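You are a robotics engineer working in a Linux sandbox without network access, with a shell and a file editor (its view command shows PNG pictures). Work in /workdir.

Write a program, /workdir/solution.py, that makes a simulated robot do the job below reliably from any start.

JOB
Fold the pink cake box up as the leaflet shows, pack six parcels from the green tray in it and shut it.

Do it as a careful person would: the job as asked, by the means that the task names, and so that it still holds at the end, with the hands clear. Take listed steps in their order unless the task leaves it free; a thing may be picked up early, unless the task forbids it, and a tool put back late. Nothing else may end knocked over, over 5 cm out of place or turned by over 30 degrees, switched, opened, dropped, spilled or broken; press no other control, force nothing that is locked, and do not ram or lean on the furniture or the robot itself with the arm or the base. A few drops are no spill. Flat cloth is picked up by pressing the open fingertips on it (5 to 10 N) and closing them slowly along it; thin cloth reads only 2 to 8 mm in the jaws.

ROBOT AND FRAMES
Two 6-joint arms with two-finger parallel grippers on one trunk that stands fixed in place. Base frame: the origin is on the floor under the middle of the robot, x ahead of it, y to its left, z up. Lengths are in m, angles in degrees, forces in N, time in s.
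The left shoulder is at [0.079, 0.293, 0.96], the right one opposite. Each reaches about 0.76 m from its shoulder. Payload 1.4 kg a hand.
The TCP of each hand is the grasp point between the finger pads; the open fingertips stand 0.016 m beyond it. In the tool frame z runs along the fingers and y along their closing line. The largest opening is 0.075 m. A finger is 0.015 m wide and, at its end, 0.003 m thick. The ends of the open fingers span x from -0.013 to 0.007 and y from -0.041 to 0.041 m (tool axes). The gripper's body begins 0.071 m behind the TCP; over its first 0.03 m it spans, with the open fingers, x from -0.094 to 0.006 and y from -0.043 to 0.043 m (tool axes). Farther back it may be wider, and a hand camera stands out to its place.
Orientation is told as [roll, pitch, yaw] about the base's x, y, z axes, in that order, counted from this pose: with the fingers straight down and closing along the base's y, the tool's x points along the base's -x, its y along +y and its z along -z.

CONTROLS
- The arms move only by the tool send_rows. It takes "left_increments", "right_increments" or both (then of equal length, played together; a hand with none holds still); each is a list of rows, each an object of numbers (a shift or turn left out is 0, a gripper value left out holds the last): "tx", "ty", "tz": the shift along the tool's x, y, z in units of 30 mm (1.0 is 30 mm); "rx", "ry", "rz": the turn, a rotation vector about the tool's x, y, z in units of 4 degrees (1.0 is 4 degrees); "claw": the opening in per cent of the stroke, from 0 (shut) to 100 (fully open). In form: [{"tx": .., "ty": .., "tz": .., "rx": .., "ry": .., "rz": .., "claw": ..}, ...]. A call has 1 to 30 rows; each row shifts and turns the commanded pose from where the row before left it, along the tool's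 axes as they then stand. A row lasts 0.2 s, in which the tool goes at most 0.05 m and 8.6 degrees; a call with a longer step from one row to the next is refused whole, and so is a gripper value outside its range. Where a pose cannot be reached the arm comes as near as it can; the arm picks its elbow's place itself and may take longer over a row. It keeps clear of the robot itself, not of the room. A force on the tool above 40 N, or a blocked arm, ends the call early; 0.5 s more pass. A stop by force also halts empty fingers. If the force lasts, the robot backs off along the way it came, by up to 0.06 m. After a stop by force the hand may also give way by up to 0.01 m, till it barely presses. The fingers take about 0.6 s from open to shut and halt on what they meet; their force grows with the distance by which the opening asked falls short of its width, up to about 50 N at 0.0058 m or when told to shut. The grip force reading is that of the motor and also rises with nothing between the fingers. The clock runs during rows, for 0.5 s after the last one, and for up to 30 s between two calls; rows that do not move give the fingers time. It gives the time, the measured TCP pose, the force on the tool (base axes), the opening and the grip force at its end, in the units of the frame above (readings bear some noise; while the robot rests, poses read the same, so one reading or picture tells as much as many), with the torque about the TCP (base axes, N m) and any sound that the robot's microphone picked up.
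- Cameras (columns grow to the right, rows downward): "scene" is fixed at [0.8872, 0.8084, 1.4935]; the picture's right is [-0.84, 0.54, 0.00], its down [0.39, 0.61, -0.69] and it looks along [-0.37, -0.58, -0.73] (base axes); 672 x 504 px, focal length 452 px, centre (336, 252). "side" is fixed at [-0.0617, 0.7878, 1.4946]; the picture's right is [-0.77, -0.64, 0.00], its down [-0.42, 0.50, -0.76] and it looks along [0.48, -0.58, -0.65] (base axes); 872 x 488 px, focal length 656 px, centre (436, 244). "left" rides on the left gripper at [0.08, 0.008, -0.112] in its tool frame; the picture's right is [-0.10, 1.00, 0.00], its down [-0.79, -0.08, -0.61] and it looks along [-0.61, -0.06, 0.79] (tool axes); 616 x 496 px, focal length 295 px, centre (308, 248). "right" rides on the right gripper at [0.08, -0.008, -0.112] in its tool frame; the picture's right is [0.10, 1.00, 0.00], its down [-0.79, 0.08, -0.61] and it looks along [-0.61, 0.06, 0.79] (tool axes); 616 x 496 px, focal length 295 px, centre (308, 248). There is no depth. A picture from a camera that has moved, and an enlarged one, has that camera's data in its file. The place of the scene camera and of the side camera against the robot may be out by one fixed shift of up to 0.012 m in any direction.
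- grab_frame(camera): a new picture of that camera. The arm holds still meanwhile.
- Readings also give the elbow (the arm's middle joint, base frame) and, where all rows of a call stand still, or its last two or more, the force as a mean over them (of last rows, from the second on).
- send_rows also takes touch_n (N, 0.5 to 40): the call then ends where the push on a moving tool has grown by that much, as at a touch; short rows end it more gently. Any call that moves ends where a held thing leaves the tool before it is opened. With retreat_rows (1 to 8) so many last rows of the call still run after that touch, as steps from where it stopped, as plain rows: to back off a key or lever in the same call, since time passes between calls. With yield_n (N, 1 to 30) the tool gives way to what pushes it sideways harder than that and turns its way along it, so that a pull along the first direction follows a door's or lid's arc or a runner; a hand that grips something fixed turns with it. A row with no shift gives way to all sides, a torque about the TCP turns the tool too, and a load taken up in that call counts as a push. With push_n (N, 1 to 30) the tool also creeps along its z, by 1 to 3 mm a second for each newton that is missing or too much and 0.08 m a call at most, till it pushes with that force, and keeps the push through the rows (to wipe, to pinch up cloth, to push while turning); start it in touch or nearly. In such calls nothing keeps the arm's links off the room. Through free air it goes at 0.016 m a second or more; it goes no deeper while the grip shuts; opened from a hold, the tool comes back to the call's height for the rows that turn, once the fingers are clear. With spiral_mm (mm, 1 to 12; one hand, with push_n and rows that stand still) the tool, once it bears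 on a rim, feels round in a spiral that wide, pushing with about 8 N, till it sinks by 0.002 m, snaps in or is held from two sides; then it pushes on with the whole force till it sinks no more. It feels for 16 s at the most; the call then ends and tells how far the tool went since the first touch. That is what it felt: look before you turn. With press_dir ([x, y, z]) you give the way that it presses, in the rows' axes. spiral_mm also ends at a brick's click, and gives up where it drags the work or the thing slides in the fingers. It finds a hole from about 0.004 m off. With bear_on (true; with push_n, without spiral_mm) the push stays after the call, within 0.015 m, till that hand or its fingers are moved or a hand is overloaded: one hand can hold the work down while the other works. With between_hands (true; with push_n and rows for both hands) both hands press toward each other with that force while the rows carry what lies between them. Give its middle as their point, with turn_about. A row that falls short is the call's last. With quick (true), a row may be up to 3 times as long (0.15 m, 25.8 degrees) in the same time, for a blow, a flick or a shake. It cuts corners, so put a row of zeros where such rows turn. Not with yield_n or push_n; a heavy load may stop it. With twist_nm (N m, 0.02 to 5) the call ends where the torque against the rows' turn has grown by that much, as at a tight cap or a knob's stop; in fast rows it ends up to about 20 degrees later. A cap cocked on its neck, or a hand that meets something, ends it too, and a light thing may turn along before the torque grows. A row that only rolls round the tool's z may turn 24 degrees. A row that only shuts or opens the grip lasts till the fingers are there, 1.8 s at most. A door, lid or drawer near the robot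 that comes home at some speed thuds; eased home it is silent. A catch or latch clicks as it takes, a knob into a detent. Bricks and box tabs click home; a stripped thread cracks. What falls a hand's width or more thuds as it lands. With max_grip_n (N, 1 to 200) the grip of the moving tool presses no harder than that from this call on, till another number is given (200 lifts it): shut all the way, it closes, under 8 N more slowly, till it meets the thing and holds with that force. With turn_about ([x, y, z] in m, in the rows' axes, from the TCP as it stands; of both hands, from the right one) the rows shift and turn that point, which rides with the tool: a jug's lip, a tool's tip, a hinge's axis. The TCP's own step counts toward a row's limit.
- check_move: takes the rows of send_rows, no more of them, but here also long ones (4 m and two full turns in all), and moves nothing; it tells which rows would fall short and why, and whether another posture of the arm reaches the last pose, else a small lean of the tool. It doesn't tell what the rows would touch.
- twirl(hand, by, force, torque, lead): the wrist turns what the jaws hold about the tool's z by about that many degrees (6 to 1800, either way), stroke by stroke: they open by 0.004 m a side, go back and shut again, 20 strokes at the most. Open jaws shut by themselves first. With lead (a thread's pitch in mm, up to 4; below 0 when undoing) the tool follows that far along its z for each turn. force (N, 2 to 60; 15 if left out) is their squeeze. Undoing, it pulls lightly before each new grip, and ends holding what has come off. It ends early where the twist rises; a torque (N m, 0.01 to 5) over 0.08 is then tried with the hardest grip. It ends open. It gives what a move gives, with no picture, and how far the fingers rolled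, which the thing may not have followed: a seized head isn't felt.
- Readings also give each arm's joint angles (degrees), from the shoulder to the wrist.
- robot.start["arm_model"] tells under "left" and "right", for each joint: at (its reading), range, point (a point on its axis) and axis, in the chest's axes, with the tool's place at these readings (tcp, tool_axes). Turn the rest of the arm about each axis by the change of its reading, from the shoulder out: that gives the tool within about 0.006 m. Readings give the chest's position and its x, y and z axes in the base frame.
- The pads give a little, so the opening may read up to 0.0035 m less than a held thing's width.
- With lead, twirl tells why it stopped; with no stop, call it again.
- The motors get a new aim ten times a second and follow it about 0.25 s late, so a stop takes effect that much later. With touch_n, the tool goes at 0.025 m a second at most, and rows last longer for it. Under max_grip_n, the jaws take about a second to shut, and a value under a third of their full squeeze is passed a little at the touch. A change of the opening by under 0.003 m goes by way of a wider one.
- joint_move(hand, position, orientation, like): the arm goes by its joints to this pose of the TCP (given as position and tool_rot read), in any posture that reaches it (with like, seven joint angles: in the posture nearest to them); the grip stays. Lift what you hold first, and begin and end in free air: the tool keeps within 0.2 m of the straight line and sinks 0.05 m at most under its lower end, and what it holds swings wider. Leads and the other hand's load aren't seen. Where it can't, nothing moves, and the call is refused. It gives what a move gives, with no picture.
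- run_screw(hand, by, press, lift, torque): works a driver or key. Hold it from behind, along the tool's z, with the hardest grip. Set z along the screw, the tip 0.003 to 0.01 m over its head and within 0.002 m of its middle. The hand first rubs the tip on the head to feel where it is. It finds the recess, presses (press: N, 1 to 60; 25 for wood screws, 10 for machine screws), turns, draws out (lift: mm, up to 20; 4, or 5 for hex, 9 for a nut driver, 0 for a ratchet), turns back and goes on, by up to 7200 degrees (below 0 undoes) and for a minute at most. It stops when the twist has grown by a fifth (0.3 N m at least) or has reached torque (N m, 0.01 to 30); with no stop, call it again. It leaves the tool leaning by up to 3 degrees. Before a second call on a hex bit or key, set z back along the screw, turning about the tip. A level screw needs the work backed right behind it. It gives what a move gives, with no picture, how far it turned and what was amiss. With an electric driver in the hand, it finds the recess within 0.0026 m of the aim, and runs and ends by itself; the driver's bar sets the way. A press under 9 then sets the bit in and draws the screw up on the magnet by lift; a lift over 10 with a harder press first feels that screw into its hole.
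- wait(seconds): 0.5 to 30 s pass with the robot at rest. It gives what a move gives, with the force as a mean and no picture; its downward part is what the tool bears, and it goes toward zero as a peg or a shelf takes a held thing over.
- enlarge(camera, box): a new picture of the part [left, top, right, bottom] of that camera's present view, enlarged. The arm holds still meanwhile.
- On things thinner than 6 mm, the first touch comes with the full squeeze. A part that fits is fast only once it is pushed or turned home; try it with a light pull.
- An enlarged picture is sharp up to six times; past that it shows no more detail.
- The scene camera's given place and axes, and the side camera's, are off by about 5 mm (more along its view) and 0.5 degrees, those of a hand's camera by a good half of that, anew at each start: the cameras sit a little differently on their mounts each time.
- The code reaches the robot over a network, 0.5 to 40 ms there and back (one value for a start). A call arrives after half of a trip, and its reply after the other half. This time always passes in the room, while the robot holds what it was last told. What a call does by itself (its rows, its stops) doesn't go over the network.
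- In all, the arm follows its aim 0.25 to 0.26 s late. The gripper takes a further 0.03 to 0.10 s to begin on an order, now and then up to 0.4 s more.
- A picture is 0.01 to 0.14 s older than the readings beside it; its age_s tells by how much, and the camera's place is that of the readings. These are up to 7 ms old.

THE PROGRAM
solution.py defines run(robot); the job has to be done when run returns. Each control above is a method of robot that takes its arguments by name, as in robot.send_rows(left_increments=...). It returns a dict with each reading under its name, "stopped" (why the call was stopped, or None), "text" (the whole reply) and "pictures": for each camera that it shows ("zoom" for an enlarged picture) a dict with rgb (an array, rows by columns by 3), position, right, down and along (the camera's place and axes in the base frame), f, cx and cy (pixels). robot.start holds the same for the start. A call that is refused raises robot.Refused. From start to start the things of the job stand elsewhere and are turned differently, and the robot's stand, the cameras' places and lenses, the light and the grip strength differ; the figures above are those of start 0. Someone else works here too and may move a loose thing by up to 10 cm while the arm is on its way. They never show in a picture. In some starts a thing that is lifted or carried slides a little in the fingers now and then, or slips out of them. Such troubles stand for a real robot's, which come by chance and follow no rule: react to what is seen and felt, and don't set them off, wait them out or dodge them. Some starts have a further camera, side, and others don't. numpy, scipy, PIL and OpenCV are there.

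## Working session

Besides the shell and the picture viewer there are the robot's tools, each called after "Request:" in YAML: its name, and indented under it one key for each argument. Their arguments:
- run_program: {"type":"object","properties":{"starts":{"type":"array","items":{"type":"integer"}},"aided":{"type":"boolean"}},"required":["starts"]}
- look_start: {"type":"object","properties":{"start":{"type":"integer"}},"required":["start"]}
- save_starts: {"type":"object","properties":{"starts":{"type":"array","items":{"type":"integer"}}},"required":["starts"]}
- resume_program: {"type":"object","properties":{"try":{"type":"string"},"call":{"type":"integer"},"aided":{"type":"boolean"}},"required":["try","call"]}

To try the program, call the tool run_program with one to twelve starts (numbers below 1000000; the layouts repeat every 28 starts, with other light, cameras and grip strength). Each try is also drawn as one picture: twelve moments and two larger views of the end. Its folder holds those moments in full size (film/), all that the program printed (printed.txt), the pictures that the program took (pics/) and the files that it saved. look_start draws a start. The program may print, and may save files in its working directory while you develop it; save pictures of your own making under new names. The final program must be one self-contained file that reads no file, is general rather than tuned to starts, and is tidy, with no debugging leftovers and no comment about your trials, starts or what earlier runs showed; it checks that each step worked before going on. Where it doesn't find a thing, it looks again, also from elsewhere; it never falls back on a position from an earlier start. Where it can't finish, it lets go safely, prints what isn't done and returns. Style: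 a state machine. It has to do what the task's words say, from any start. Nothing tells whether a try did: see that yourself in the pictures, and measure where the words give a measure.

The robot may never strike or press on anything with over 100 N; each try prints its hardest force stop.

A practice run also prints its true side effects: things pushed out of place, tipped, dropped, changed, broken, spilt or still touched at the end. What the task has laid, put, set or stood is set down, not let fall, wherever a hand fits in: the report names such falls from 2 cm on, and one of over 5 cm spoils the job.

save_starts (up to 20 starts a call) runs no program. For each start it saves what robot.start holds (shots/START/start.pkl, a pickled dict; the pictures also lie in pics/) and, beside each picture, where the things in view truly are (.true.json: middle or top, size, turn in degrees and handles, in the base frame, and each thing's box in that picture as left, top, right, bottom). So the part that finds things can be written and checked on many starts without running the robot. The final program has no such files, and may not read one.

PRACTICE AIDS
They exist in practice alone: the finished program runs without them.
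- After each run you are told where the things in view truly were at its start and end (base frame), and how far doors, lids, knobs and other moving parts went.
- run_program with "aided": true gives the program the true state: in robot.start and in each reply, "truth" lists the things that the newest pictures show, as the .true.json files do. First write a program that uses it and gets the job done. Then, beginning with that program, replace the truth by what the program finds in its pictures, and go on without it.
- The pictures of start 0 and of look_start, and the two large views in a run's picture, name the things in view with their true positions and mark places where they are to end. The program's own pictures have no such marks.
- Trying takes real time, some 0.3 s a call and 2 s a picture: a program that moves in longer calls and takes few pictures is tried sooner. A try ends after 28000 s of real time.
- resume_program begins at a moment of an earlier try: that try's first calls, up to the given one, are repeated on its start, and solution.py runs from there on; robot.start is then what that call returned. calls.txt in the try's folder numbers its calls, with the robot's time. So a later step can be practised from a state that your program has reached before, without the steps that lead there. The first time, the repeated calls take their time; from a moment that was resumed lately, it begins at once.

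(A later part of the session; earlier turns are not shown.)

```bash
cd /workdir && cat src/8_lid.py src/9_parcels.py dev/dev.py dev/common.py
```

```text
# ---------------------------------------------------------------- the lid
LID_FLEX = 12
TUCK, TUCK_FOLD = 66, 108


def backed(pose, distance):
    return pose[0] - distance * pose[1][:, 2], pose[1]


def tuck_grip(world, angle, rest, offset, pitch, flip, tuck=TUCK):
    """The pose in which the jaws hold the edge of the tuck while the back wall is bent from its rest to this angle."""
    fold, shift = world.frames({'back': angle, 'lid': min(0.8 * (angle - rest), LID_FLEX), 'tuck': tuck})['tuck']
    across, outward, face = fold.T
    tool = about(face, pitch) @ np.column_stack([-flip * across, -flip * face, -outward])
    return fold @ mm(offset, 320, 0) + shift - tool @ TIP, tool


def plan_tuck_lift(world):
    """The grip on the tuck with which to lift the lid off the table, and the angle that it gets to."""
    start = world.angles['back']
    for end in (46, 40, 35):
        motions = [(0.2 * abs(grip[1]), *map(np.array, zip(*(tuck_grip(world, angle, start, *grip) for angle in (start, end / 2, end)))), grip)
                   for grip in product((0, -35), range(-10, 41, 10), (1, -1))]
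        motions = [motion for motion in motions
                   if world.room_for('left', motion[1][:1], motion[2][:1], 0.02, ['tuck'], other=[]) > 0]
        if motions and (motion := handiest(world, 'left', motions, 0.004, 0, ignore=carried_by(['back']), other=[])):
            return motion[3], end
    return None


def lift_lid(mover, grip, end):
    start, rest = mover.world.angles['back'], 0.6 * (end - 12)
    way = [tuck_grip(mover.world, angle, start, *grip) for angle in np.linspace(start, end, 14)]
    back = [tuck_grip(mover.world, angle, rest, *grip) for angle in np.linspace(end, rest, 9)]
    folding = [tuck_grip(mover.world, start, start, *grip, tuck) for tuck in np.linspace(TUCK, TUCK_FOLD, 7)]
    mover.travel('left', backed(way[0], 0.04), 0.04)
    mover.settle('left', backed(way[0], 0.035), 0.0015, 2)
    mover.follow('left', [backed(way[0], distance) for distance in (0.022, 0.01, 0, 0)]); print(tang(mover.robot))
    mover.follow('left', way[:1] * 3 + folding + folding[-1:] * 15, 0.); print(tang(mover.robot))
    mover.follow('left', folding[::-1])
    mover.world.expect('tuck', TUCK, 3)
    mover.follow('left', way + way[-1:] * 16); print(tang(mover.robot))
    mover.follow('left', back + back[-1:]); print(tang(mover.robot))
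    mover.follow('left', back[-1:] * 3 + [backed(back[-1], distance) for distance in (0.01, 0.03, 0.05)], 0.024)
    mover.world.expect('back', rest, 4)


def behind_lid(world, back, lid, inset, gap=0.0045):
    """The point off the lid's outer face, so far in from its end."""
    fold, shift = world.frames({'back': back, 'lid': lid})['lid']
    return fold @ [0, 0.298 - inset, -gap] + shift


def raising_points(world):
    """The way of a fingertip that comes in under the end of the lid and pushes the back wall upright."""
    rest = world.angles['back'] + 0.77 * world.angles['lid']
    low = max(rest - 11, 3.5)
    points = [behind_lid(world, angle, 0, inset) for angle, inset in ((rest, -0.05), (low, -0.03), (low, -0.005), (low, 0.012))]
    return points + [behind_lid(world, angle, np.clip(0.5 * (angle - rest), 0, LID_FLEX), np.interp(angle, [rest, 90], [0.018, 0.03]))
                     for angle in np.linspace(low, 91, int((91 - low) / 4.5) + 1)[1:]]


def shutting_points(world):
    """From there on, the fingertip slides toward the lid's crease at first, which holds the box down."""
    return [behind_lid(world, 90, angle, np.interp(angle, [12, 40, 75], [0.03, 0.046, 0.03])) for angle in np.r_[18:70:6, 72:91:3]]


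def plan_push(world, points, **scene):
    """The handiest poses in which the shut fingers, coming from behind the lid, pass through these points."""
    lean = -32 * world.box_axes[:2, 1] + 12 * unit(world.box_place - world.arms['left'].points[0])[:2]
    points, some = np.array(points), np.linspace(0, len(points) - 1, 7).round().astype(int)
    motions = [(0.4 * cost, points[some] - tool @ TIP, [tool] * len(some)) for cost, tool in stances(lean, (0, 10, 20))]
    motion = handiest(world, 'left', motions, 0, 0.003, ignore=list(PANELS), **scene)
    return motion and [(point - motion[2][0] @ TIP, motion[2][0]) for point in points]


def raise_back(mover):
    world, arm = mover.world, mover.arms['left']
    grip, end = plan_tuck_lift(world)
    swept = [block for angle in (0, end / 2, end) for block in arm.blocks(arm.reach(*tuck_grip(world, angle, 0, *grip))[0], 0.03)]
    lid = [(shift + fold @ mm(0, 217, 20), fold, mm(92, 81, 22)) for fold, shift in [world.frames({'back': 92, 'lid': 14})['lid']]]
    anchor = plan_pin(world, 'right', [mm(x, y, 0) for y in (0, -25) for x in (0, -40, 40)], swept + lid)
    print(grip, end, world.in_box(anchor[0]).round(3), anchor[1][:, 2].round(2))
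    pin(mover, 'right', anchor, 14)
    lift_lid(mover, grip, end); print(tang(mover.robot))
    poses = plan_push(world, raising_points(world)); print(poses[0][1].T.round(2).tolist())
    mover.travel('left', poses[0], 0.)
    for part in np.array_split(np.arange(1, len(poses)), 4):
        mover.follow('left', [poses[k] for k in part]); print(tang(mover.robot))
    mover.rest(8); print(tang(mover.robot))
    mover.follow('left', poses[:8:-1]); print(tang(mover.robot))
    world.expect('back', 52, 6)
    unpin(mover, 'right', anchor, 14)


def lid_block(world, back, lid):
    fold, shift = world.frames({'back': back, 'lid': lid})['lid']
    return shift + fold @ mm(0, 217, 20), fold, mm(92, 81, 22)


def plan_stop(world, other):
    """The pose in which the shut fingers of the right hand keep the box from sliding off ahead of the lid."""
    point = world.in_room(mm(0, -93, 30))
    lean = 40 * world.box_axes[:2, 1] + 10 * unit(world.box_place - world.arms['right'].points[0])[:2]
    motions = [(0.3 * cost, [point - tool @ TIP], [tool]) for cost, tool in stances(lean, (0, 10, 20))]
    motion = handiest(world, 'right', motions, 0, 0.002, other=other)
    return motion and (motion[1][0], motion[2][0])


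# ---------------------------------------------------------------- the parcels
PADS = mm(0, 0, 9)
SPOTS = [mm(x, y, 0) for y in (43, -27) for x in (54, 0, -54)]


def parcel_block(place, yaw):
    return np.array([*place[:2], TABLE + 0.0035 + PARCEL[2] / 2]), about(UP, yaw), PARCEL / 2


def handiest_hold(world, hand, place, yaw, pitch, shift, opening):
    """The best pose with the jaws across a parcel that lies so, off its middle by a shift; with its cost."""
    motions = []
    for heading, roll in product((yaw, yaw + 180), (0, 10, -10, 20, -20)):
        tool = about(UP, heading) @ about([1, 0, 0], roll) @ about([0, 1, 0], -pitch) @ FINGERS_DOWN
        tcp = np.r_[place[:2] - shift * ray(heading), TABLE + 0.0145 + 0.02 * abs(ray(roll)[1])] - tool @ PADS
        motions.append((0.6 * abs(roll), [tcp, tcp + 0.07 * UP], [tool] * 2))
    motion = handiest(world, hand, motions, opening, 0.004, other=[])
    if motion:
        slack = world.arms[hand].reach(np.array(motion[1]), np.array(motion[2]))[1].min()
        return motion[0] + max(15 - slack, 0) + 0.1 * abs(pitch), pitch, (motion[1][0], motion[2][0])
    return None


def plan_carry(world, hand, parcel, goal):
    """The poses in which a hand takes up a parcel and sets it down, or None; the parcel may pivot a little."""
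    for shift in (0, 0.018):
        takes, puts = ([hold for pitch in range(-24, 49, 12) if (hold := handiest_hold(world, hand, *lie, pitch, shift, opening))]
                       for lie, opening in ((parcel, 0.056), (goal, 0.044)))
        pairs = [(take[0] + put[0] + 0.5 * abs(take[1] - put[1]), take[2], put[2])
                 for take, put in product(takes, puts) if abs(take[1] - put[1]) < 30]
        if pairs:
            return min(pairs, key=lambda pair: pair[0])[1:]
    return None


def carry(mover, hand, take, put):
    mover.travel(hand, raised(take, 0.035), 0.058)
    mover.settle(hand, raised(take, 0.03), 0.0015, 2)
    mover.follow(hand, [raised(take, height) for height in (0.018, 0.008, 0, 0)])
    mover.grip(hand, 0., max_grip_n=20); show(mover, hand, 'grip')
    if (mover.arms[hand].opening < 0.03 or mover.follow(hand, [raised(take, height) for height in (0.005, 0.02, 0.04, 0.065)], carrying=True)
            or mover.travel(hand, raised(put, 0.065), carrying=True)):
        return False
    mover.follow(hand, [raised(put, height) for height in (0.05, 0.035, 0.025, 0.025)], carrying=True)
    mover.settle(hand, raised(put, 0.025), 0.0015, 2)
    mover.follow(hand, [raised(put, height) for height in (0.015, 0.007, 0.001, -0.002, -0.002)], carrying=True); show(mover, hand, 'put')
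    mover.grip(hand, 0.046, max_grip_n=200)
    mover.follow(hand, [raised(put, height) for height in (0.005, 0.02, 0.04, 0.065)])
    return True

# ======== dev only
import pickle, base64, zlib
np.set_printoptions(suppress=True,linewidth=200,precision=2)
LOG=[]
def print(*a): LOG.append(' '.join(map(str,a)))
def save(n,im): cv2.imwrite(n,im[...,::-1])
class Spy:
    def __init__(s,robot,n=0): s._r=robot; s.n=n; s.start=robot.start; s.Refused=robot.Refused; s.log=[]; s.truth=None
    def __getattr__(s,k):
        f=getattr(s._r,k)
        def g(**a):
            r=f(**a); s.n+=1
            s.log.append((s.n,k,{x:y for x,y in a.items()},{x:y for x,y in r.items() if x not in('pictures',)}))
            if r.get('truth'): s.truth=r['truth']
            if r.get('stopped'): print('  STOP',s.n,r['stopped'][:90])
            for l in r['text'].split('\n'):
                if not l.startswith(('stop','left_','right_','chest','time','taken','stops')) and 'joints allow' not in l and 'times; it' not in l: print('  >',s.n,l[:200])
            return r
        return g
def tang(spy):
    return ' '.join('%s=%.1f'%(''.join(w[0] for w in t['name'].split()[3:]),t['now']) for t in spy.truth or [] if 'now' in t and abs(t['now'])>0.5)+' | '+str([(t['centre'],t['yaw'],t['tilt']) for t in spy.truth or [] if t['name']=='pink cake box'])
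SHOTS=[]
def snap(m,tag,at=(0,0,0.03),half=0.2,hand=None):
    w=m.world; c=SCENECAM[0]; d=w.in_room(at)-c['position']; z=d@c['along']
    u,v=c['cx']+c['f']*(d@c['right'])/z,c['cy']+c['f']*(d@c['down'])/z; r=c['f']*half/z
    im=m.robot.enlarge(camera='scene',box=[float(x) for x in(u-r,v-.75*r,u+r,v+.75*r)])['pictures']['zoom']['rgb'].copy()
    cv2.putText(im,f'{m.robot.n} {tag}',(5,25),0,0.8,(255,255,0),2); SHOTS.append(im)
    print(m.robot.n,tag,tang(m.robot))
    if hand: SHOTS.append(m.robot.grab_frame(camera=hand)['pictures'][hand]['rgb'])
def show(m,h,tag=''):
    w=m.world; a=w.arms[h]; p,R=a.pose; c,C=m.aim(h)
    print('  ',m.robot.n,h[0],tag,'tip',(w.in_box(p+R@[0,0,.016])*1e3+[0,0,1.5]).round(1),'err',((p-c)@w.box_axes*1e3).round(1),np.degrees(turn_vector(R@C.T)@w.box_axes).round(1),'F',(a.force@w.box_axes).round(1),'w',a.opening,m.reply[h+'_finger_force'])
def tips(m,h,tag=''):
    w=m.world; a=w.arms[h]; p,R=a.pose
    print('  ',m.robot.n,h[0],tag,*[(w.in_box(p+R@[0,s*a.opening/2,.016])*1e3+[0,0,1.5]).round(1) for s in(1,-1)],'F',(a.force@w.box_axes).round(1),'w',a.opening,m.reply[h+'_finger_force'])
def grid(ims,n=3,size=(480,360)):
    ims=[cv2.resize(i,size,interpolation=cv2.INTER_AREA) for i in ims]; ims+= [ims[0]*0]*(-len(ims)%n)
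    return np.vstack([np.hstack(ims[i:i+n]) for i in range(0,len(ims),n)])
SCENECAM=[]; CHECKS={}
def checkpoint(m,tag,extra=None):
    w=m.world
    CHECKS[tag]=pickle.dumps(dict(n=m.robot.n,start={k:v for k,v in START[0].items() if k not in('pictures','truth')},cam=SCENECAM[0],state=w.state,cover=w.cover,blocks=w.blocks,aims=m.aims,trims=m.trims,cmd={h:a.command for h,a in w.arms.items()},reply={k:v for k,v in m.reply.items() if k not in('pictures','truth')},extra=extra))
    print('CHECK',tag,m.robot.n)
START=[]
def begin(robot):
    if RESUME:
        d=pickle.loads(zlib.decompress(base64.b64decode(RESUME))); spy=Spy(robot,d['n']); START.append(d['start']); SCENECAM.append(d['cam'])
        w=World(d['start']); w.state[:]=d['state']; w.cover=d['cover']; w.blocks=d.get('blocks',{}); m=Mover(spy,w); m.aims=d['aims']; m.trims=d['trims']; m.reply=d['reply']
        for h,a in w.arms.items(): a.read(d['reply']); a.command=d['cmd'][h]
        return m,d['extra']
    spy=Spy(robot); START.append(robot.start); SCENECAM.append({k:v for k,v in robot.start['pictures']['scene'].items() if k!='rgb'})
    return Mover(spy,World(robot.start)),None
def finish(m):
    for k in range(0,len(SHOTS),9): save(f'shots{k//9}.png',grid(SHOTS[k:k+9]))
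    pickle.dump(CHECKS,open('checks.pkl','wb')); pickle.dump(m.robot.log,open('log.pkl','wb'))
    open('log.txt','w').write('\n'.join(LOG)+'\n')
def run(robot):
    m,extra=begin(robot)
    try: experiment(m,extra)
    except Exception:
        import traceback; print('\n'.join(l[:150] for l in traceback.format_exc().split('\n')[-9:] if '^^' not in l))
    finally: finish(m)
import time

SHORT={'near':'left side','far':'right side','near wing':'left lid wing','far wing':'right lid wing','rim':'wall top','inner':'inner wall','front':'front wall','back':'back wall','near front ear':'left front ear','far front ear':'right front ear','near back ear':'left back ear','far back ear':'right back ear','lid':'box lid','tuck':'tuck'}
def now(m,part):
    r=[t['now'] for t in m.robot.truth or [] if t['name'].endswith(SHORT.get(part,part))]
    return r[0] if r else None
def boxtruth(m): return [(t['centre'][:2],t['yaw']) for t in m.robot.truth or [] if t['name']=='pink cake box']
def trace(m,c,tag=''):
    h=c.hand; a=m.arms[h]; p,R=a.pose
    T=[(p+R@c.inner_tip(k*a.opening)-c.origin)*1e3 for k in(1,-1)]
    print('  ',m.robot.n,h[0],tag,'A',*[np.array([t@c.out,t[2]]).round(1) for t in T],'t %.0f'%np.degrees(np.arctan2(R[:,2]@c.out,-R[2,2])),'F',np.array([a.force@c.out,a.force[2]]).round(),'w',a.opening,m.reply[h+'_finger_force'],'=',now(m,c.hinge),*([now(m,k) for k in ('inner','front','rim')] if c.hinge in('rim','front','inner') else []))
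def hp(w,tip,heading,lean=(0,0),at=(0,0)):
    """tip: mm box frame (z over table); lean: fingers point toward +x,+y by degrees; at: tool x,y of ref point (mm)"""
    R=about(UP,np.degrees(w.state[BOX][2]))@turn(np.radians([lean[1],-lean[0],0]))@about(UP,heading)@FINGERS_DOWN
    p=w.in_room(mm(tip[0],tip[1],0)); p[2]=TABLE+tip[2]/1000
    return p-R@mm(at[0],at[1],16),R
def park(m,h):
    s=1 if h=='left' else -1
    m.travel(h,(np.array([0.28,s*0.42,0.93]),about(UP,s*25)@FINGERS_DOWN))
LOOKS=[]
def keep(m,h,pic,**k):
    w=m.world; LOOKS.append(dict(n=m.robot.n,cam=h,pic=pic,state=w.state.copy(),cover=w.cover.astype('f4'),reply={k:v for k,v in m.reply.items() if k not in('pictures','truth')},truth=m.robot.truth,**k))
    pickle.dump(({k:v for k,v in START[0].items() if k not in('pictures','truth')},LOOKS),open('looks.pkl','wb'))
def picture(m,h,**k):
    pic=m.call('grab_frame',camera=h)['pictures'][h]; keep(m,h,pic,**k); return View(m.world,h,pic)
def look(m,h,loose={},d=0.02):
    w=m.world; v=picture(m,h,loose=loose,d=d); w.search_box(v,d,4,loose); f=w.fit_box(v,(8,5,5,3,3,3))
    print(m.robot.n,'fit %.2f %d'%f,(w.box_place[:2]*1e3).round(1),'%.1f'%np.degrees(w.state[BOX][2]),boxtruth(m),{k:(round(float(w.angles[k]),1),now(m,k)) for k in loose})
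    return f
def drag(m,h,dx,dy,at=(0,0)):
    w=m.world; p=hp(w,(*at,3),0,(0,0)); m.travel(h,raised(p,.01),0.); push=[(-UP*6,mm(0,0,16))]
    m.follow(h,[p]*3,None,push); d=np.array([dx,dy,0]); n=int(np.linalg.norm(d)/.008)+1
    m.follow(h,[(p[0]+d*k/n,p[1]) for k in range(1,n+1)],None,[(-UP*6+3*unit(d),mm(0,0,16))]); got=m.arms[h].pose[0]-p[0]
    m.follow(h,[m.arms[h].pose]*2+[raised(m.arms[h].pose,z) for z in(.01,.04,.08,.1,.1,.1)]); w.state[BOX][3:5]+=got[:2]; print('dragged',got*1e3); look(m,h,d=.03)
def look_at(m,c,a):
    for u in ((-.14,-.12,-.1,-.08) if a<8 else (-.01,0.01,-.03) if a<36 else (-.07,-.05,-.09)):
        p=c.pose([u,.085],10,0)
        if m.arms['left'].reach(*p)[1]>3: m.travel('left',p,0.); break
    m.rest()
def fold(m,hinge,rest,tries=6):
    w=m.world; goal=fold_for(rest)
    for k in range(tries):
        a=w.angles[hinge]
        if a>rest-4: return True
        c=nip(m,hinge,goal)
        look_at(m,c,a)
        for e in carried_by([hinge])-{hinge}: w.expect(e,w.angles[e],4)
        look(m,'left',{hinge:(max(a-6,0),30 if a<8 else 65 if a<36 else 110)}); SHOTS.append(LOOKS[-1]['pic']['rgb'])
        if a>36 and w.angles[hinge]>72: goal+=0.8*(rest-w.angles[hinge])/.648
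```

```bash
cd /workdir && cat dev/e18.py dev/e23.py; sed -n 760,850p runs/027_start18/solution.py; cat b build.py p
```

```text
def experiment(m,extra):
    w=m.world; m.realign('right'); print(m.reply['text'][:300])
    def st(out,up,back,f=(0,0),T=0): return (mm(out,up),T,float(back-out)/1000,np.array(f,float),0.)
    steps=[st(-37,34,25,(0,-4),T) for T in (19,12,6,0)]+[st(-35,31,20,(0,-4)),st(-35,29,10,(0,-4)),st(-34,26,3,(0,-4)),st(-32,22,2,(0,-3)),st(-27,18,2,(0,-2)),st(-22,16,2),st(-17,16,1.5),st(-12,16.5,0.5),st(-8,17,-1),st(-8,17,-3.5),st(-8,17,-3.5)]
    comb=Stroke(w,'left',steps,*extra); c=comb.section
    for part in (slice(0,4),slice(4,7),slice(7,10),slice(10,12),slice(12,None)): comb.run(m,part)
    m.follow('left',[comb.poses[-1]]*3,[.0087]); trace(m,c,'ease')
    checkpoint(m,'squeezed',extra)
    a=w.arms['left']; p,R=a.pose; d=(p+R@mm(0,0,6)-c.origin)@c.out+0.0033
    yaw=np.degrees(angle_about(UP,c.out,c.flip*R[:,1])); print('shift',d*1e3,yaw,boxtruth(m))
    w.state[BOX][3:]=c.origin+d*c.out+about(UP,yaw)@(w.box_place-c.origin); w.state[BOX][2]+=np.radians(yaw); print(w.box_place*1e3,np.degrees(w.state[BOX][2]))
    ps=lambda T:[(mm(-10,up),T,0.,np.array([0,-f],float),0.) for up,f in ((75,0),(66,0),(60,0),(56,0),(53,5),(53,10),(52,15),(52,20),(52,25))]
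    press=max(strokes(w,'right',[ps(-45),ps(-55)],(-0.068,-0.05),range(-24,37,12)),key=lambda s:min(s.room(other=a.blocks()),.015)*1000+s.worth)
    print(press.section.offset,press.section.pitch,press.steps[0][1],press.room(other=a.blocks()))
    press.begin(m)
    press.run(m,slice(1,4))
    for k in range(4,9): press.run(m,slice(k,k+1))
    trace(m,c,'L')
    for g in (.0035,.0092,.005,.0097):
        if now(m,'rim')>80: break
        m.follow('left',[comb.poses[-1]]*5,[g]); trace(m,c,'grip %.4f'%g)
    snap(m,'press',at=(0,-0.08,0.03),half=.12)
    m.follow('right',press.poses[:4][::-1]); trace(m,press.section,'off')
    P=[c.pose(mm(*t),0,o) for t,o in (((-14,20),.034),((-22,22),.05),((-30,24),.066),((-34,26),.074),((-34,26),.074),((-34,45),.074),((-34,65),.074),((-34,90),.074))]
    park(m,'right')
    m.follow('left',P[:5],[.034,.05,.066,.074],max_grip_n=200); trace(m,c,'open')
    m.follow('left',P[5:]); trace(m,c,'up')
    m.travel('left',hp(w,(0,0,90),-90),0.); m.rest(); SHOTS.append(picture(m,'left').rgb); print(tang(m.robot))
    checkpoint(m,'front'); snap(m,'front')
def shut(m):
    w=m.world; a=w.arms['left']
    def pts(): return raising_points(w)+[behind_lid(w,90,x,np.interp(x,[12,30,60],[.03,.04,.095])) for x in (18,24,30,35,40,45,50,55,60,64,64,75,90)]
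    n=len(raising_points(w)); poses=plan_push(w,pts()); R=poses[0][1]
    stop=plan_stop(w,[lid_block(w,90,x) for x in (30,45,60)]+[b for p in poses[n::4]+poses[-1:] for b in a.blocks(a.reach(*p)[0],0)]); S=stop[1]; print(S.T@w.box_axes)
    off=(stop[0]-0.02*w.box_axes[:,1],stop[1]); m.travel('right',off,0.); m.follow('right',[between(off,stop,k) for k in(.4,.8,1,1)]); m.settle('right',stop,.002,2)
    w.state[BOX][3:]-=0.004*w.box_axes[:,1]; poses=plan_push(w,pts()); R=poses[0][1]
    m.travel('left',poses[0],0.)
    L=lambda x:(behind_lid(w,90,x,.095)-R@TIP,R); G=lambda y,z:(w.in_room(mm(0,y,z))-S@TIP,S)
    def T(lid,tuck,rho=.03):
        f,s=w.frames({'back':88,'lid':lid+2,'tuck':tuck})['tuck']; return f@[0,.298+rho,-.0035]+s-S@TIP,S
    face=lambda lid,tuck,F:(F*w.frames({'back':88,'lid':lid+2,'tuck':tuck})['tuck'][0][:,2],TIP)
    for part in (poses[1:n],poses[n:n+4],poses[n+4:n+8]): m.follow('left',part); print(tang(m.robot))
    m.follow('right',[G(*p) for p in((-105,35),(-125,50),(-128,75),(-120,100))])
    m.follow('left',poses[n+8:n+11],None,[(-2*UP,TIP)]); print(tang(m.robot)); show(m,'left')
    snap(m,'64',half=.15); checkpoint(m,'ajar',3)
    for ts in ((35,45,55,62),(70,78),(85,92),(96,96)):
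        m.follow('right',[T(64,t) for t in ts],None,[face(64,t,np.interp(t,[55,62,96],[0,1,3])) for t in ts]); print(ts,tang(m.robot)); show(m,'right')
    snap(m,'pushed',half=.15)
    for xs in ((66,68,70),(72,74,76),(78,80,80)):
        m.play({'left':m.way_through('left',[L(x) for x in xs],[(-3*UP,TIP)]),'right':m.way_through('right',[T(x,96,np.interp(x,[64,80],[.03,.024])) for x in xs],[face(x,96,3) for x in xs])}); print(tang(m.robot)); show(m,'right'); show(m,'left')
    snap(m,'in',half=.15)
    m.follow('right',[G(*p) for p in((-85,62),(-100,66),(-120,75),(-145,90))]); print(tang(m.robot))
    m.follow('left',[L(x) for x in (82,84,86,88,90,90)],None,[(-6*UP,TIP)]); print(tang(m.robot)); show(m,'left')
    m.follow('left',[L(90)]*8,None,[(-12*UP,TIP)]); show(m,'left'); m.rest(10); print(tang(m.robot))
    m.follow('left',[raised(L(90),z) for z in (0,.005,.01,.02,.04,.07,.1,.13)]); m.rest(2); snap(m,'off',half=.15); m.rest(30); print(tang(m.robot))
def experiment(m,extra):
    w=m.world; w.blocks.clear()
    if extra is None:
        for k in range(3):
            a=w.angles['tuck']
            if a>45: break
            c=nip(m,'tuck',108); look_at(m,c,a); look(m,'left',{'tuck':(max(a-6,0),35 if a<8 else 90)}); w.expect('tuck',now(m,'tuck') or w.angles['tuck'],2)
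        raise_back(m); w.expect('back',41,2); park(m,'left')
        P=[(np.array([x-.004,y]),a) for x,y,a in ((.474,-.32,89),(.481,-.227,82),(.396,-.315,84),(.403,-.221,91),(.318,-.309,88),(.325,-.215,83))]
        for k,p in enumerate(P): w.blocks[k]=parcel_block(*p)
        for k,spot in zip((3,5,0,2,4),SPOTS[1:]):
            del w.blocks[k]; goal=(w.in_room(spot+mm(0,4,0)),np.degrees(w.state[BOX][2])+90)
            plan=plan_carry(w,'right',P[k],goal)
            if plan and not carry(m,'right',*plan): m.grip('right',.058,max_grip_n=200)
            w.blocks[k]=parcel_block(*goal)
        park(m,'right'); checkpoint(m,'packed',2); w.blocks.clear()
    shut(m)
    m,extra=begin(robot)
    try: experiment(m,extra)
    except Exception:
        import traceback; print(traceback.format_exc()[-400:])
    finally: finish(m)

def hp(w,tip,heading,lean=(0,0),at=(0,0)):
    """tip: mm box frame (z over table); lean: fingers point toward +x,+y by degrees; at: tool x,y of ref point (mm)"""
    R=about(UP,np.degrees(w.state[BOX][2]))@turn(np.radians([lean[1],-lean[0],0]))@about(UP,heading)@FINGERS_DOWN
    p=w.in_room(mm(tip[0],tip[1],0)); p[2]=TABLE+tip[2]/1000
    return p-R@mm(at[0],at[1],16),R
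def park(m,h):
    s=1 if h=='left' else -1
    m.travel({h:(np.array([0.28,s*0.42,0.93]),about(UP,s*25)@FINGERS_DOWN)})
def calibrate(m):
    w=m.world; st=m.robot.start
    v=View(w,'scene',st['pictures']['scene'])
    p,y,s=find_blank([v]+[View(w,h,st['pictures'][h]) for h in('left','right')])
    w.state[BOX][2:5]=[np.radians(y),*p[:2]]; w.box_may_move(0.015,4); print(w.fit_box(v))
    for h,o,L in (('right','left',[((-40,-110,130),60,(10,15)),((-20,-80,90),100,(20,25)),((-60,-100,70),0,(10,0)),((-20,-40,70),50,(25,25))]),
                  ('left','right',[((-40,60,130),-60,(10,0)),((-80,0,80),0,(-10,0)),((-100,20,70),-90,(25,0)),((-20,150,90),50,(0,0)),((-100,20,70),-90,(0,0))])):
        park(m,o); n=0
        for tip,hd,lean in L:
            try: m.travel({h:hp(w,tip,hd,lean)},{h:STROKE},height=0.08)
            except Trouble as e: print(e); continue
            m.rest(); v=m.view(h)
            if n<2: w.fit_fingertips(v); w.aim_roughly(v,7-4*n)
            p0=w.in_box(w.arms[h].pose[0]); f=w.fit_box(v); n+=1
            print(h,'%.2f %d'%f,(w.in_box(w.arms[h].pose[0])-p0)*1e3)

def now(m,part):
    r=[t['now'] for t in m.robot.truth if t['name'].endswith(part)]
    return r[0] if r else None
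class Crease:
    """u outward, z over the hinge axis, s along (mm). tilt>0: fingers point outward"""
    def __init__(c,w,name,s=0,pitch=0,flip=1):
        parent,hinge,out,_=PANELS[name]; fold,shift=w.frames()[parent]
        c.w=w; c.out,c.up=fold@out,fold[:,2]; c.along=cross(c.out,c.up); c.o=fold@hinge+shift+c.along*s/1e3; c.flip=flip
        y=c.out*flip; z=-c.up
        c.R0=about(c.along,0)@about(c.out,pitch)@np.column_stack([cross(y,z),y,z])
        c.tipx=0 if abs(pitch)<1 else (5 if c.R0[:,0]@c.up<0 else -6)
    def pose(c,u,z,tilt,y=0):
        R=about(c.along,tilt)@c.R0
        return c.o+(u*c.out+z*c.up)/1e3-R@mm(c.tipx,y*c.flip,16),R
    def tips(c,m,h,tag=''):
        a=m.arms[h]; p,R=a.pose
        T=[(p+R@[c.tipx/1e3,k*c.flip*a.opening/2,.016]-c.o)*1e3 for k in(-1,1)]
        print('  ',m.robot.n,h[0],tag,'A',*[np.array([t@c.out,t@c.up]).round(1) for t in T],'s %.1f'%(T[0]@c.along),'tilt %.1f'%np.degrees(np.arctan2(R[:,2]@c.out,-R[:,2]@c.up)),'F',np.array([a.force@c.out,a.force@c.up]).round(1),'w',a.opening,m.reply[h+'_finger_force'],tang(m.robot).split('|')[0])
def rows(m,h,poses,claws=None,push=None,**o):
    way=[];j=m.aims[h]
    for p in poses:
        j=m.arms[h].solve(*p,j)
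        if j is None: raise Trouble('reach %d/%d'%(len(way),len(poses)))
        way.append(j if push is None else m.arms[h].pushing(j,*push[min(len(way),len(push)-1)]))
    return m.play({h:way},None if claws is None else {h:np.array(claws)/1e3},**o)
def span(c,L,th,uA,press):
    t=np.radians(th); B=L*np.array([np.cos(t),np.sin(t)])+0.8*np.array([np.sin(t),-np.cos(t)]); d=B-[uA,1.5]
    op=np.hypot(*d); return c.pose(uA,1.5-press,np.degrees(np.arctan2(d[1],d[0])),-op/2),op
def pinch(c,th,r,lift=0):
    t=np.radians(th); return c.pose(r*np.cos(t),r*np.sin(t)+lift,th-90)

def joints(m,h):
    arm=m.arms[h]; tcp,tool,pts,ax,_=arm.chain(arm.joints); J=np.vstack([cross(ax,tcp-pts).T,ax.T]); p,R=arm.command
    e=np.linalg.solve(J,np.r_[arm.reading[0]-p,turn_vector(arm.reading[1]@R.T)])
    print('        e',np.degrees(e),'t',J.T@np.r_[arm.force,m.reply[h+'_moment']])
def lift(m,h,c,L,top,F=23,S=18):
    uA=L-69.; op=74
    P=lambda z:c.pose(uA-1,1.5+z,-3.5,-op/2)
    A=lambda op,k=1,b=0:(-UP*F*k,mm(c.tipx,-c.flip*(op/2+1.5)*(1-2*b),16))
    m.travel({h:P(15)},{h:op/1e3},height=0.1); m.settle(h,P(7))
    rows(m,h,[P(4),P(1),P(0),P(0),P(0),P(0),P(0)],push=[A(op,k,.3) for k in(0,0,0,.2,.6,1,1)]); c.tips(m,h,'pressed')
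    op=L-uA; p=c.pose(uA,1.5,-3.5,-op/2)
    rows(m,h,[p]*6,[0],[A(op,1,.25)],max_grip_n=S); c.tips(m,h,'shut')
    SS=[span(c,L,t,uA+t/20,0) for t in [0,3]+list(np.linspace(7,top,int((top-7)/5)+1))]; p,op=SS[-1]; rows(m,h,[x[0] for x in SS],None,[A(x[1]) for x in SS]); c.tips(m,h,'top')
    ok=m.reply[h+'_finger_force']>3
    p=p[0]+p[1]@mm(0,c.flip*(74-op)/2,0),p[1]
    rows(m,h,[p]*5+[raised(p,.005)],[74],[A(74,k) for k in(1,1,.7,.35,0)],max_grip_n=200); c.tips(m,h,'open'); m.line(h,[raised(p,.04)]); c.tips(m,h,'released')
    return ok
def take(m,h,c,L,a,lean,op=44):
    th=90-lean; d=np.array([np.cos(np.radians(th)),np.sin(np.radians(th))]); n=np.array([d[1],-d[0]])
    E=lambda a:L*np.array([np.cos(np.radians(a)),np.sin(np.radians(a))])+1.5*np.array([np.sin(np.radians(a)),-np.cos(np.radians(a))])
    depth=min(30,(E(a)[1]-3.5)/d[1])
    G=lambda a,op,off=0,back=0:c.pose(*(E(a)+off*n+(back-depth)*d),-lean,op/2)
    W=lambda a:3/np.cos(np.radians(th-a))+depth*np.tan(np.radians(th-a))
    m.line(h,[raised(G(a,op,6,45),.02),G(a,op,6,35),G(a,op,3),G(a,op,3)],opening=op/1e3); c.tips(m,h,'around')
    ws=np.linspace(op,W(a)+1,4)[1:]
    rows(m,h,[G(a,x,1) for x in ws]+[G(a,ws[-1],1)],list(ws)); c.tips(m,h,'touch')
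    ws=np.linspace(ws[-1],0,max(2,int(ws[-1]/3.2)+1))[1:]; aa=np.linspace(a,th,50)
    P=[G(np.interp(x+2,W(aa)[::-1],aa[::-1]),max(3,x+2)) for x in ws]
    rows(m,h,P+P[-1:]*2,list(ws)); c.tips(m,h,'pinched')
    return L-depth
#!/bin/bash
cd /workdir; cat dev/common.py dev/$1.py > dev/x.py; ./build.py dev/x.py $2 ${3:+"$3"}
#!/usr/bin/env python3
"""build.py [experiment.py [run_dir checkpoint]]"""
import sys,glob,pickle,base64,zlib
s=''.join(open(f).read() for f in sorted(glob.glob('/workdir/src/*.py')))
if len(sys.argv)>1:
    res=''
    if len(sys.argv)>2:
        b=pickle.load(open(f'/workdir/runs/{sys.argv[2]}/checks.pkl','rb'))[sys.argv[3]]; res=base64.b64encode(zlib.compress(b)).decode(); print('resume call',pickle.loads(b)['n'])
    s+=open('/workdir/dev/dev.py').read()+open(sys.argv[1]).read()+f'\nRESUME="{res}"\n'
compile(s,'s','exec'); open('/workdir/solution.py','w').write(s)
#!/bin/bash
d=$(ls -d /workdir/runs/* | tail -1); [ -n "$1" ] && d=$(ls -d /workdir/runs/$1* | tail -1); echo $d; cat $d/log.txt | cut -c1-${W:-200}; rm -f /workdir/pics/shots*; cp $d/shots*.png /workdir/pics/ 2>/dev/null
```

```bash
cd /workdir; cat dev/lib.py dev/feas.py
```

```text
for _f in sorted(glob.glob('/workdir/src/*.py')): exec(compile(open(_f).read(),_f,'exec'))
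np.set_printoptions(suppress=True,linewidth=200,precision=2)
def save(n,im): cv2.imwrite(n,im[...,::-1])
def overlay(w,v):
    im=v.rgb.copy(); _,px,_,seen,_=w.edges(v,w.frames())
    for u in px[seen]: cv2.circle(im,(int(u[0]),int(u[1])),1,(0,0,255),-1)
    cs,_=cv2.findContours(v.hidden.astype('u1'),cv2.RETR_LIST,cv2.CHAIN_APPROX_SIMPLE); cv2.drawContours(im,cs,-1,(0,255,0),1)
    return im
def grid(ims,n=3,size=None):
    size=size or ims[0].shape[1::-1]
    ims=[cv2.resize(i,size,interpolation=cv2.INTER_AREA) for i in ims]; ims+= [ims[0]*0]*(-len(ims)%n)
    return np.vstack([np.hstack(ims[i:i+n]) for i in range(0,len(ims),n)])
class Fake:
    def __init__(s,start): s.start=start
def load(run,tag):
    d=pickle.loads(pickle.load(open(glob.glob(f'/workdir/runs/{run}*/checks.pkl')[0],'rb'))[tag])
    w=World(d['start']); w.state[:]=d['state']; w.cover=d['cover']; w.blocks=d.get('blocks',{}); m=Mover(Fake(d['start']),w); m.aims=d['aims']; m.trims=d['trims']; m.reply=d['reply']
    for h,a in w.arms.items(): a.read(d['reply']); a.command=d['cmd'][h]
    return m,w
def looks(run):
    start,L=pickle.load(open(glob.glob(f'/workdir/runs/{run}*/looks.pkl')[0],'rb'))
    return start,L
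def at_look(start,l):
    w=World(start); w.state[:]=l['state']; w.cover=l['cover'].astype('f8')
    for h,a in w.arms.items(): a.read(l['reply'])
    return w,View(w,l['cam'],l['pic'])
SHORT={'near':'left side','far':'right side','near wing':'left lid wing','far wing':'right lid wing','rim':'wall top','inner':'inner wall','front':'front wall','back':'back wall','near front ear':'left front ear','far front ear':'right front ear','near back ear':'left back ear','far back ear':'right back ear','lid':'box lid','tuck':'tuck'}
def tnow(l,part):
    r=[t['now'] for t in l['truth'] or [] if t['name'].endswith(SHORT.get(part,part)) and 'now' in t]
    return r[0] if r else None
import json
def start(k): return pickle.load(open(f'/workdir/shots/{k}/start.pkl','rb'))
def truth(k):
    T=[]
    for f in sorted(glob.glob(f'/workdir/shots/{k}/pics/*.true.json')):
        d=json.load(open(f))
        for t in (d if isinstance(d,list) else d.get('things')):
            if not any(t['name']==u['name'] and t.get('centre')==u.get('centre') for u in T): T.append(t)
    return T
def thing(k,name): return [t for t in truth(k) if t['name']==name]
import os; os.environ['OMP_NUM_THREADS']=os.environ['OPENBLAS_NUM_THREADS']='1'
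exec(open('/workdir/dev/lib.py').read())
cv2.setNumThreads(1)
st=start(18)
def fresh(x,y,yaw):
    w=World(st); w.state[BOX][2:5]=[np.radians(yaw),x,y]
    for h,s in (('left',1),('right',-1)):
        a=w.arms[h]; a.joints=a.solve(np.array([0.28,s*0.42,0.93]),about(UP,s*25)@FINGERS_DOWN)
    return w
def nipq(w,h):
    r=[]
    for a,t in ((0,36),(25,52),(50,40)):
        w.expect(h,a,1); L=FLAPS[h][0]
        try: c,most=plan_nip(w,h,min(.9*L,WIDE-.005-L*ray(a)[0]),t); r.append('%d/%d'%(most,c.pitch))
        except Trouble: r.append('--')
        if h=='inner': break
    return ','.join(r[1:2] or r)
def feas(x,y,yaw):
    w=fresh(x,y,yaw); o=[]; a=w.arms['left']
    for h in ('near','far'): o.append(nipq(w,h)); w.expect(h,89,1)
    e=[]
    for ear in ('near front ear','far front ear','far back ear','near back ear'):
        p=plan_ear(w,ear,-12,157)
        if p:
            flip,pitch,lead,end=p; out=[ear_grip(w,ear,t,flip,pitch) for t in np.linspace(-12+lead,end,7)]
            an=plan_pin(w,'right',[mm(q,-165,0) for q in (-62,0,62)],[b for pose in out for b in a.blocks(a.reach(*pose)[0],.03)])
            e.append('%d%s'%(end,'' if an else '!'))
        else: e.append('---')
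        w.expect(ear,89,1)
    o.append(' '.join(e)); o.append('in '+nipq(w,'inner')); w.expect('inner',14,1)
    p=plan_lift(w); o.append('L%d'%p[0].slack if p else 'L--'); w.expect('front',50,1)
    p=plan_roll(w); o.append('R%d/%d'%(p[0].slack,p[1].slack) if p else 'R--')
    for h,t in (('front',90),('rim',85),('inner',95)): w.expect(h,t,1)
    for h in ('near wing','far wing','tuck'): o.append(nipq(w,h)); w.expect(h,90 if h!='tuck' else 66,1)
    p=plan_tuck_lift(w); o.append('T%d'%p[1] if p else 'T--'); w.expect('back',20,1)
    pts=raising_points(w)+[behind_lid(w,90,t,np.interp(t,[12,30,60],[.03,.04,.095])) for t in (18,24,30,35,40,45,50,55,60,64,64,75,90)]
    P=plan_push(w,pts); o.append('P' if P else 'p--')
    if P: o.append('S' if plan_stop(w,[lid_block(w,90,t) for t in (30,45,60)]+[b for p in P[-13::4] for b in a.blocks(a.reach(*p)[0],0)]) else 's--')
    w.expect('back',41,1); w.expect('lid',3,1)
    o.append(''.join('+' if any(handiest_hold(w,'right',w.in_room(s),yaw+90,p,0,.044) for p in range(-24,49,12)) else '.' for s in SPOTS))
    return '%.2f %.2f %3d | '%(x,y,yaw)+' | '.join(o)
if __name__=='__main__':
    from multiprocessing import Pool
    with Pool(2) as p:
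        for r in p.starmap(feas,eval(sys.argv[1]),1): print(r)
```

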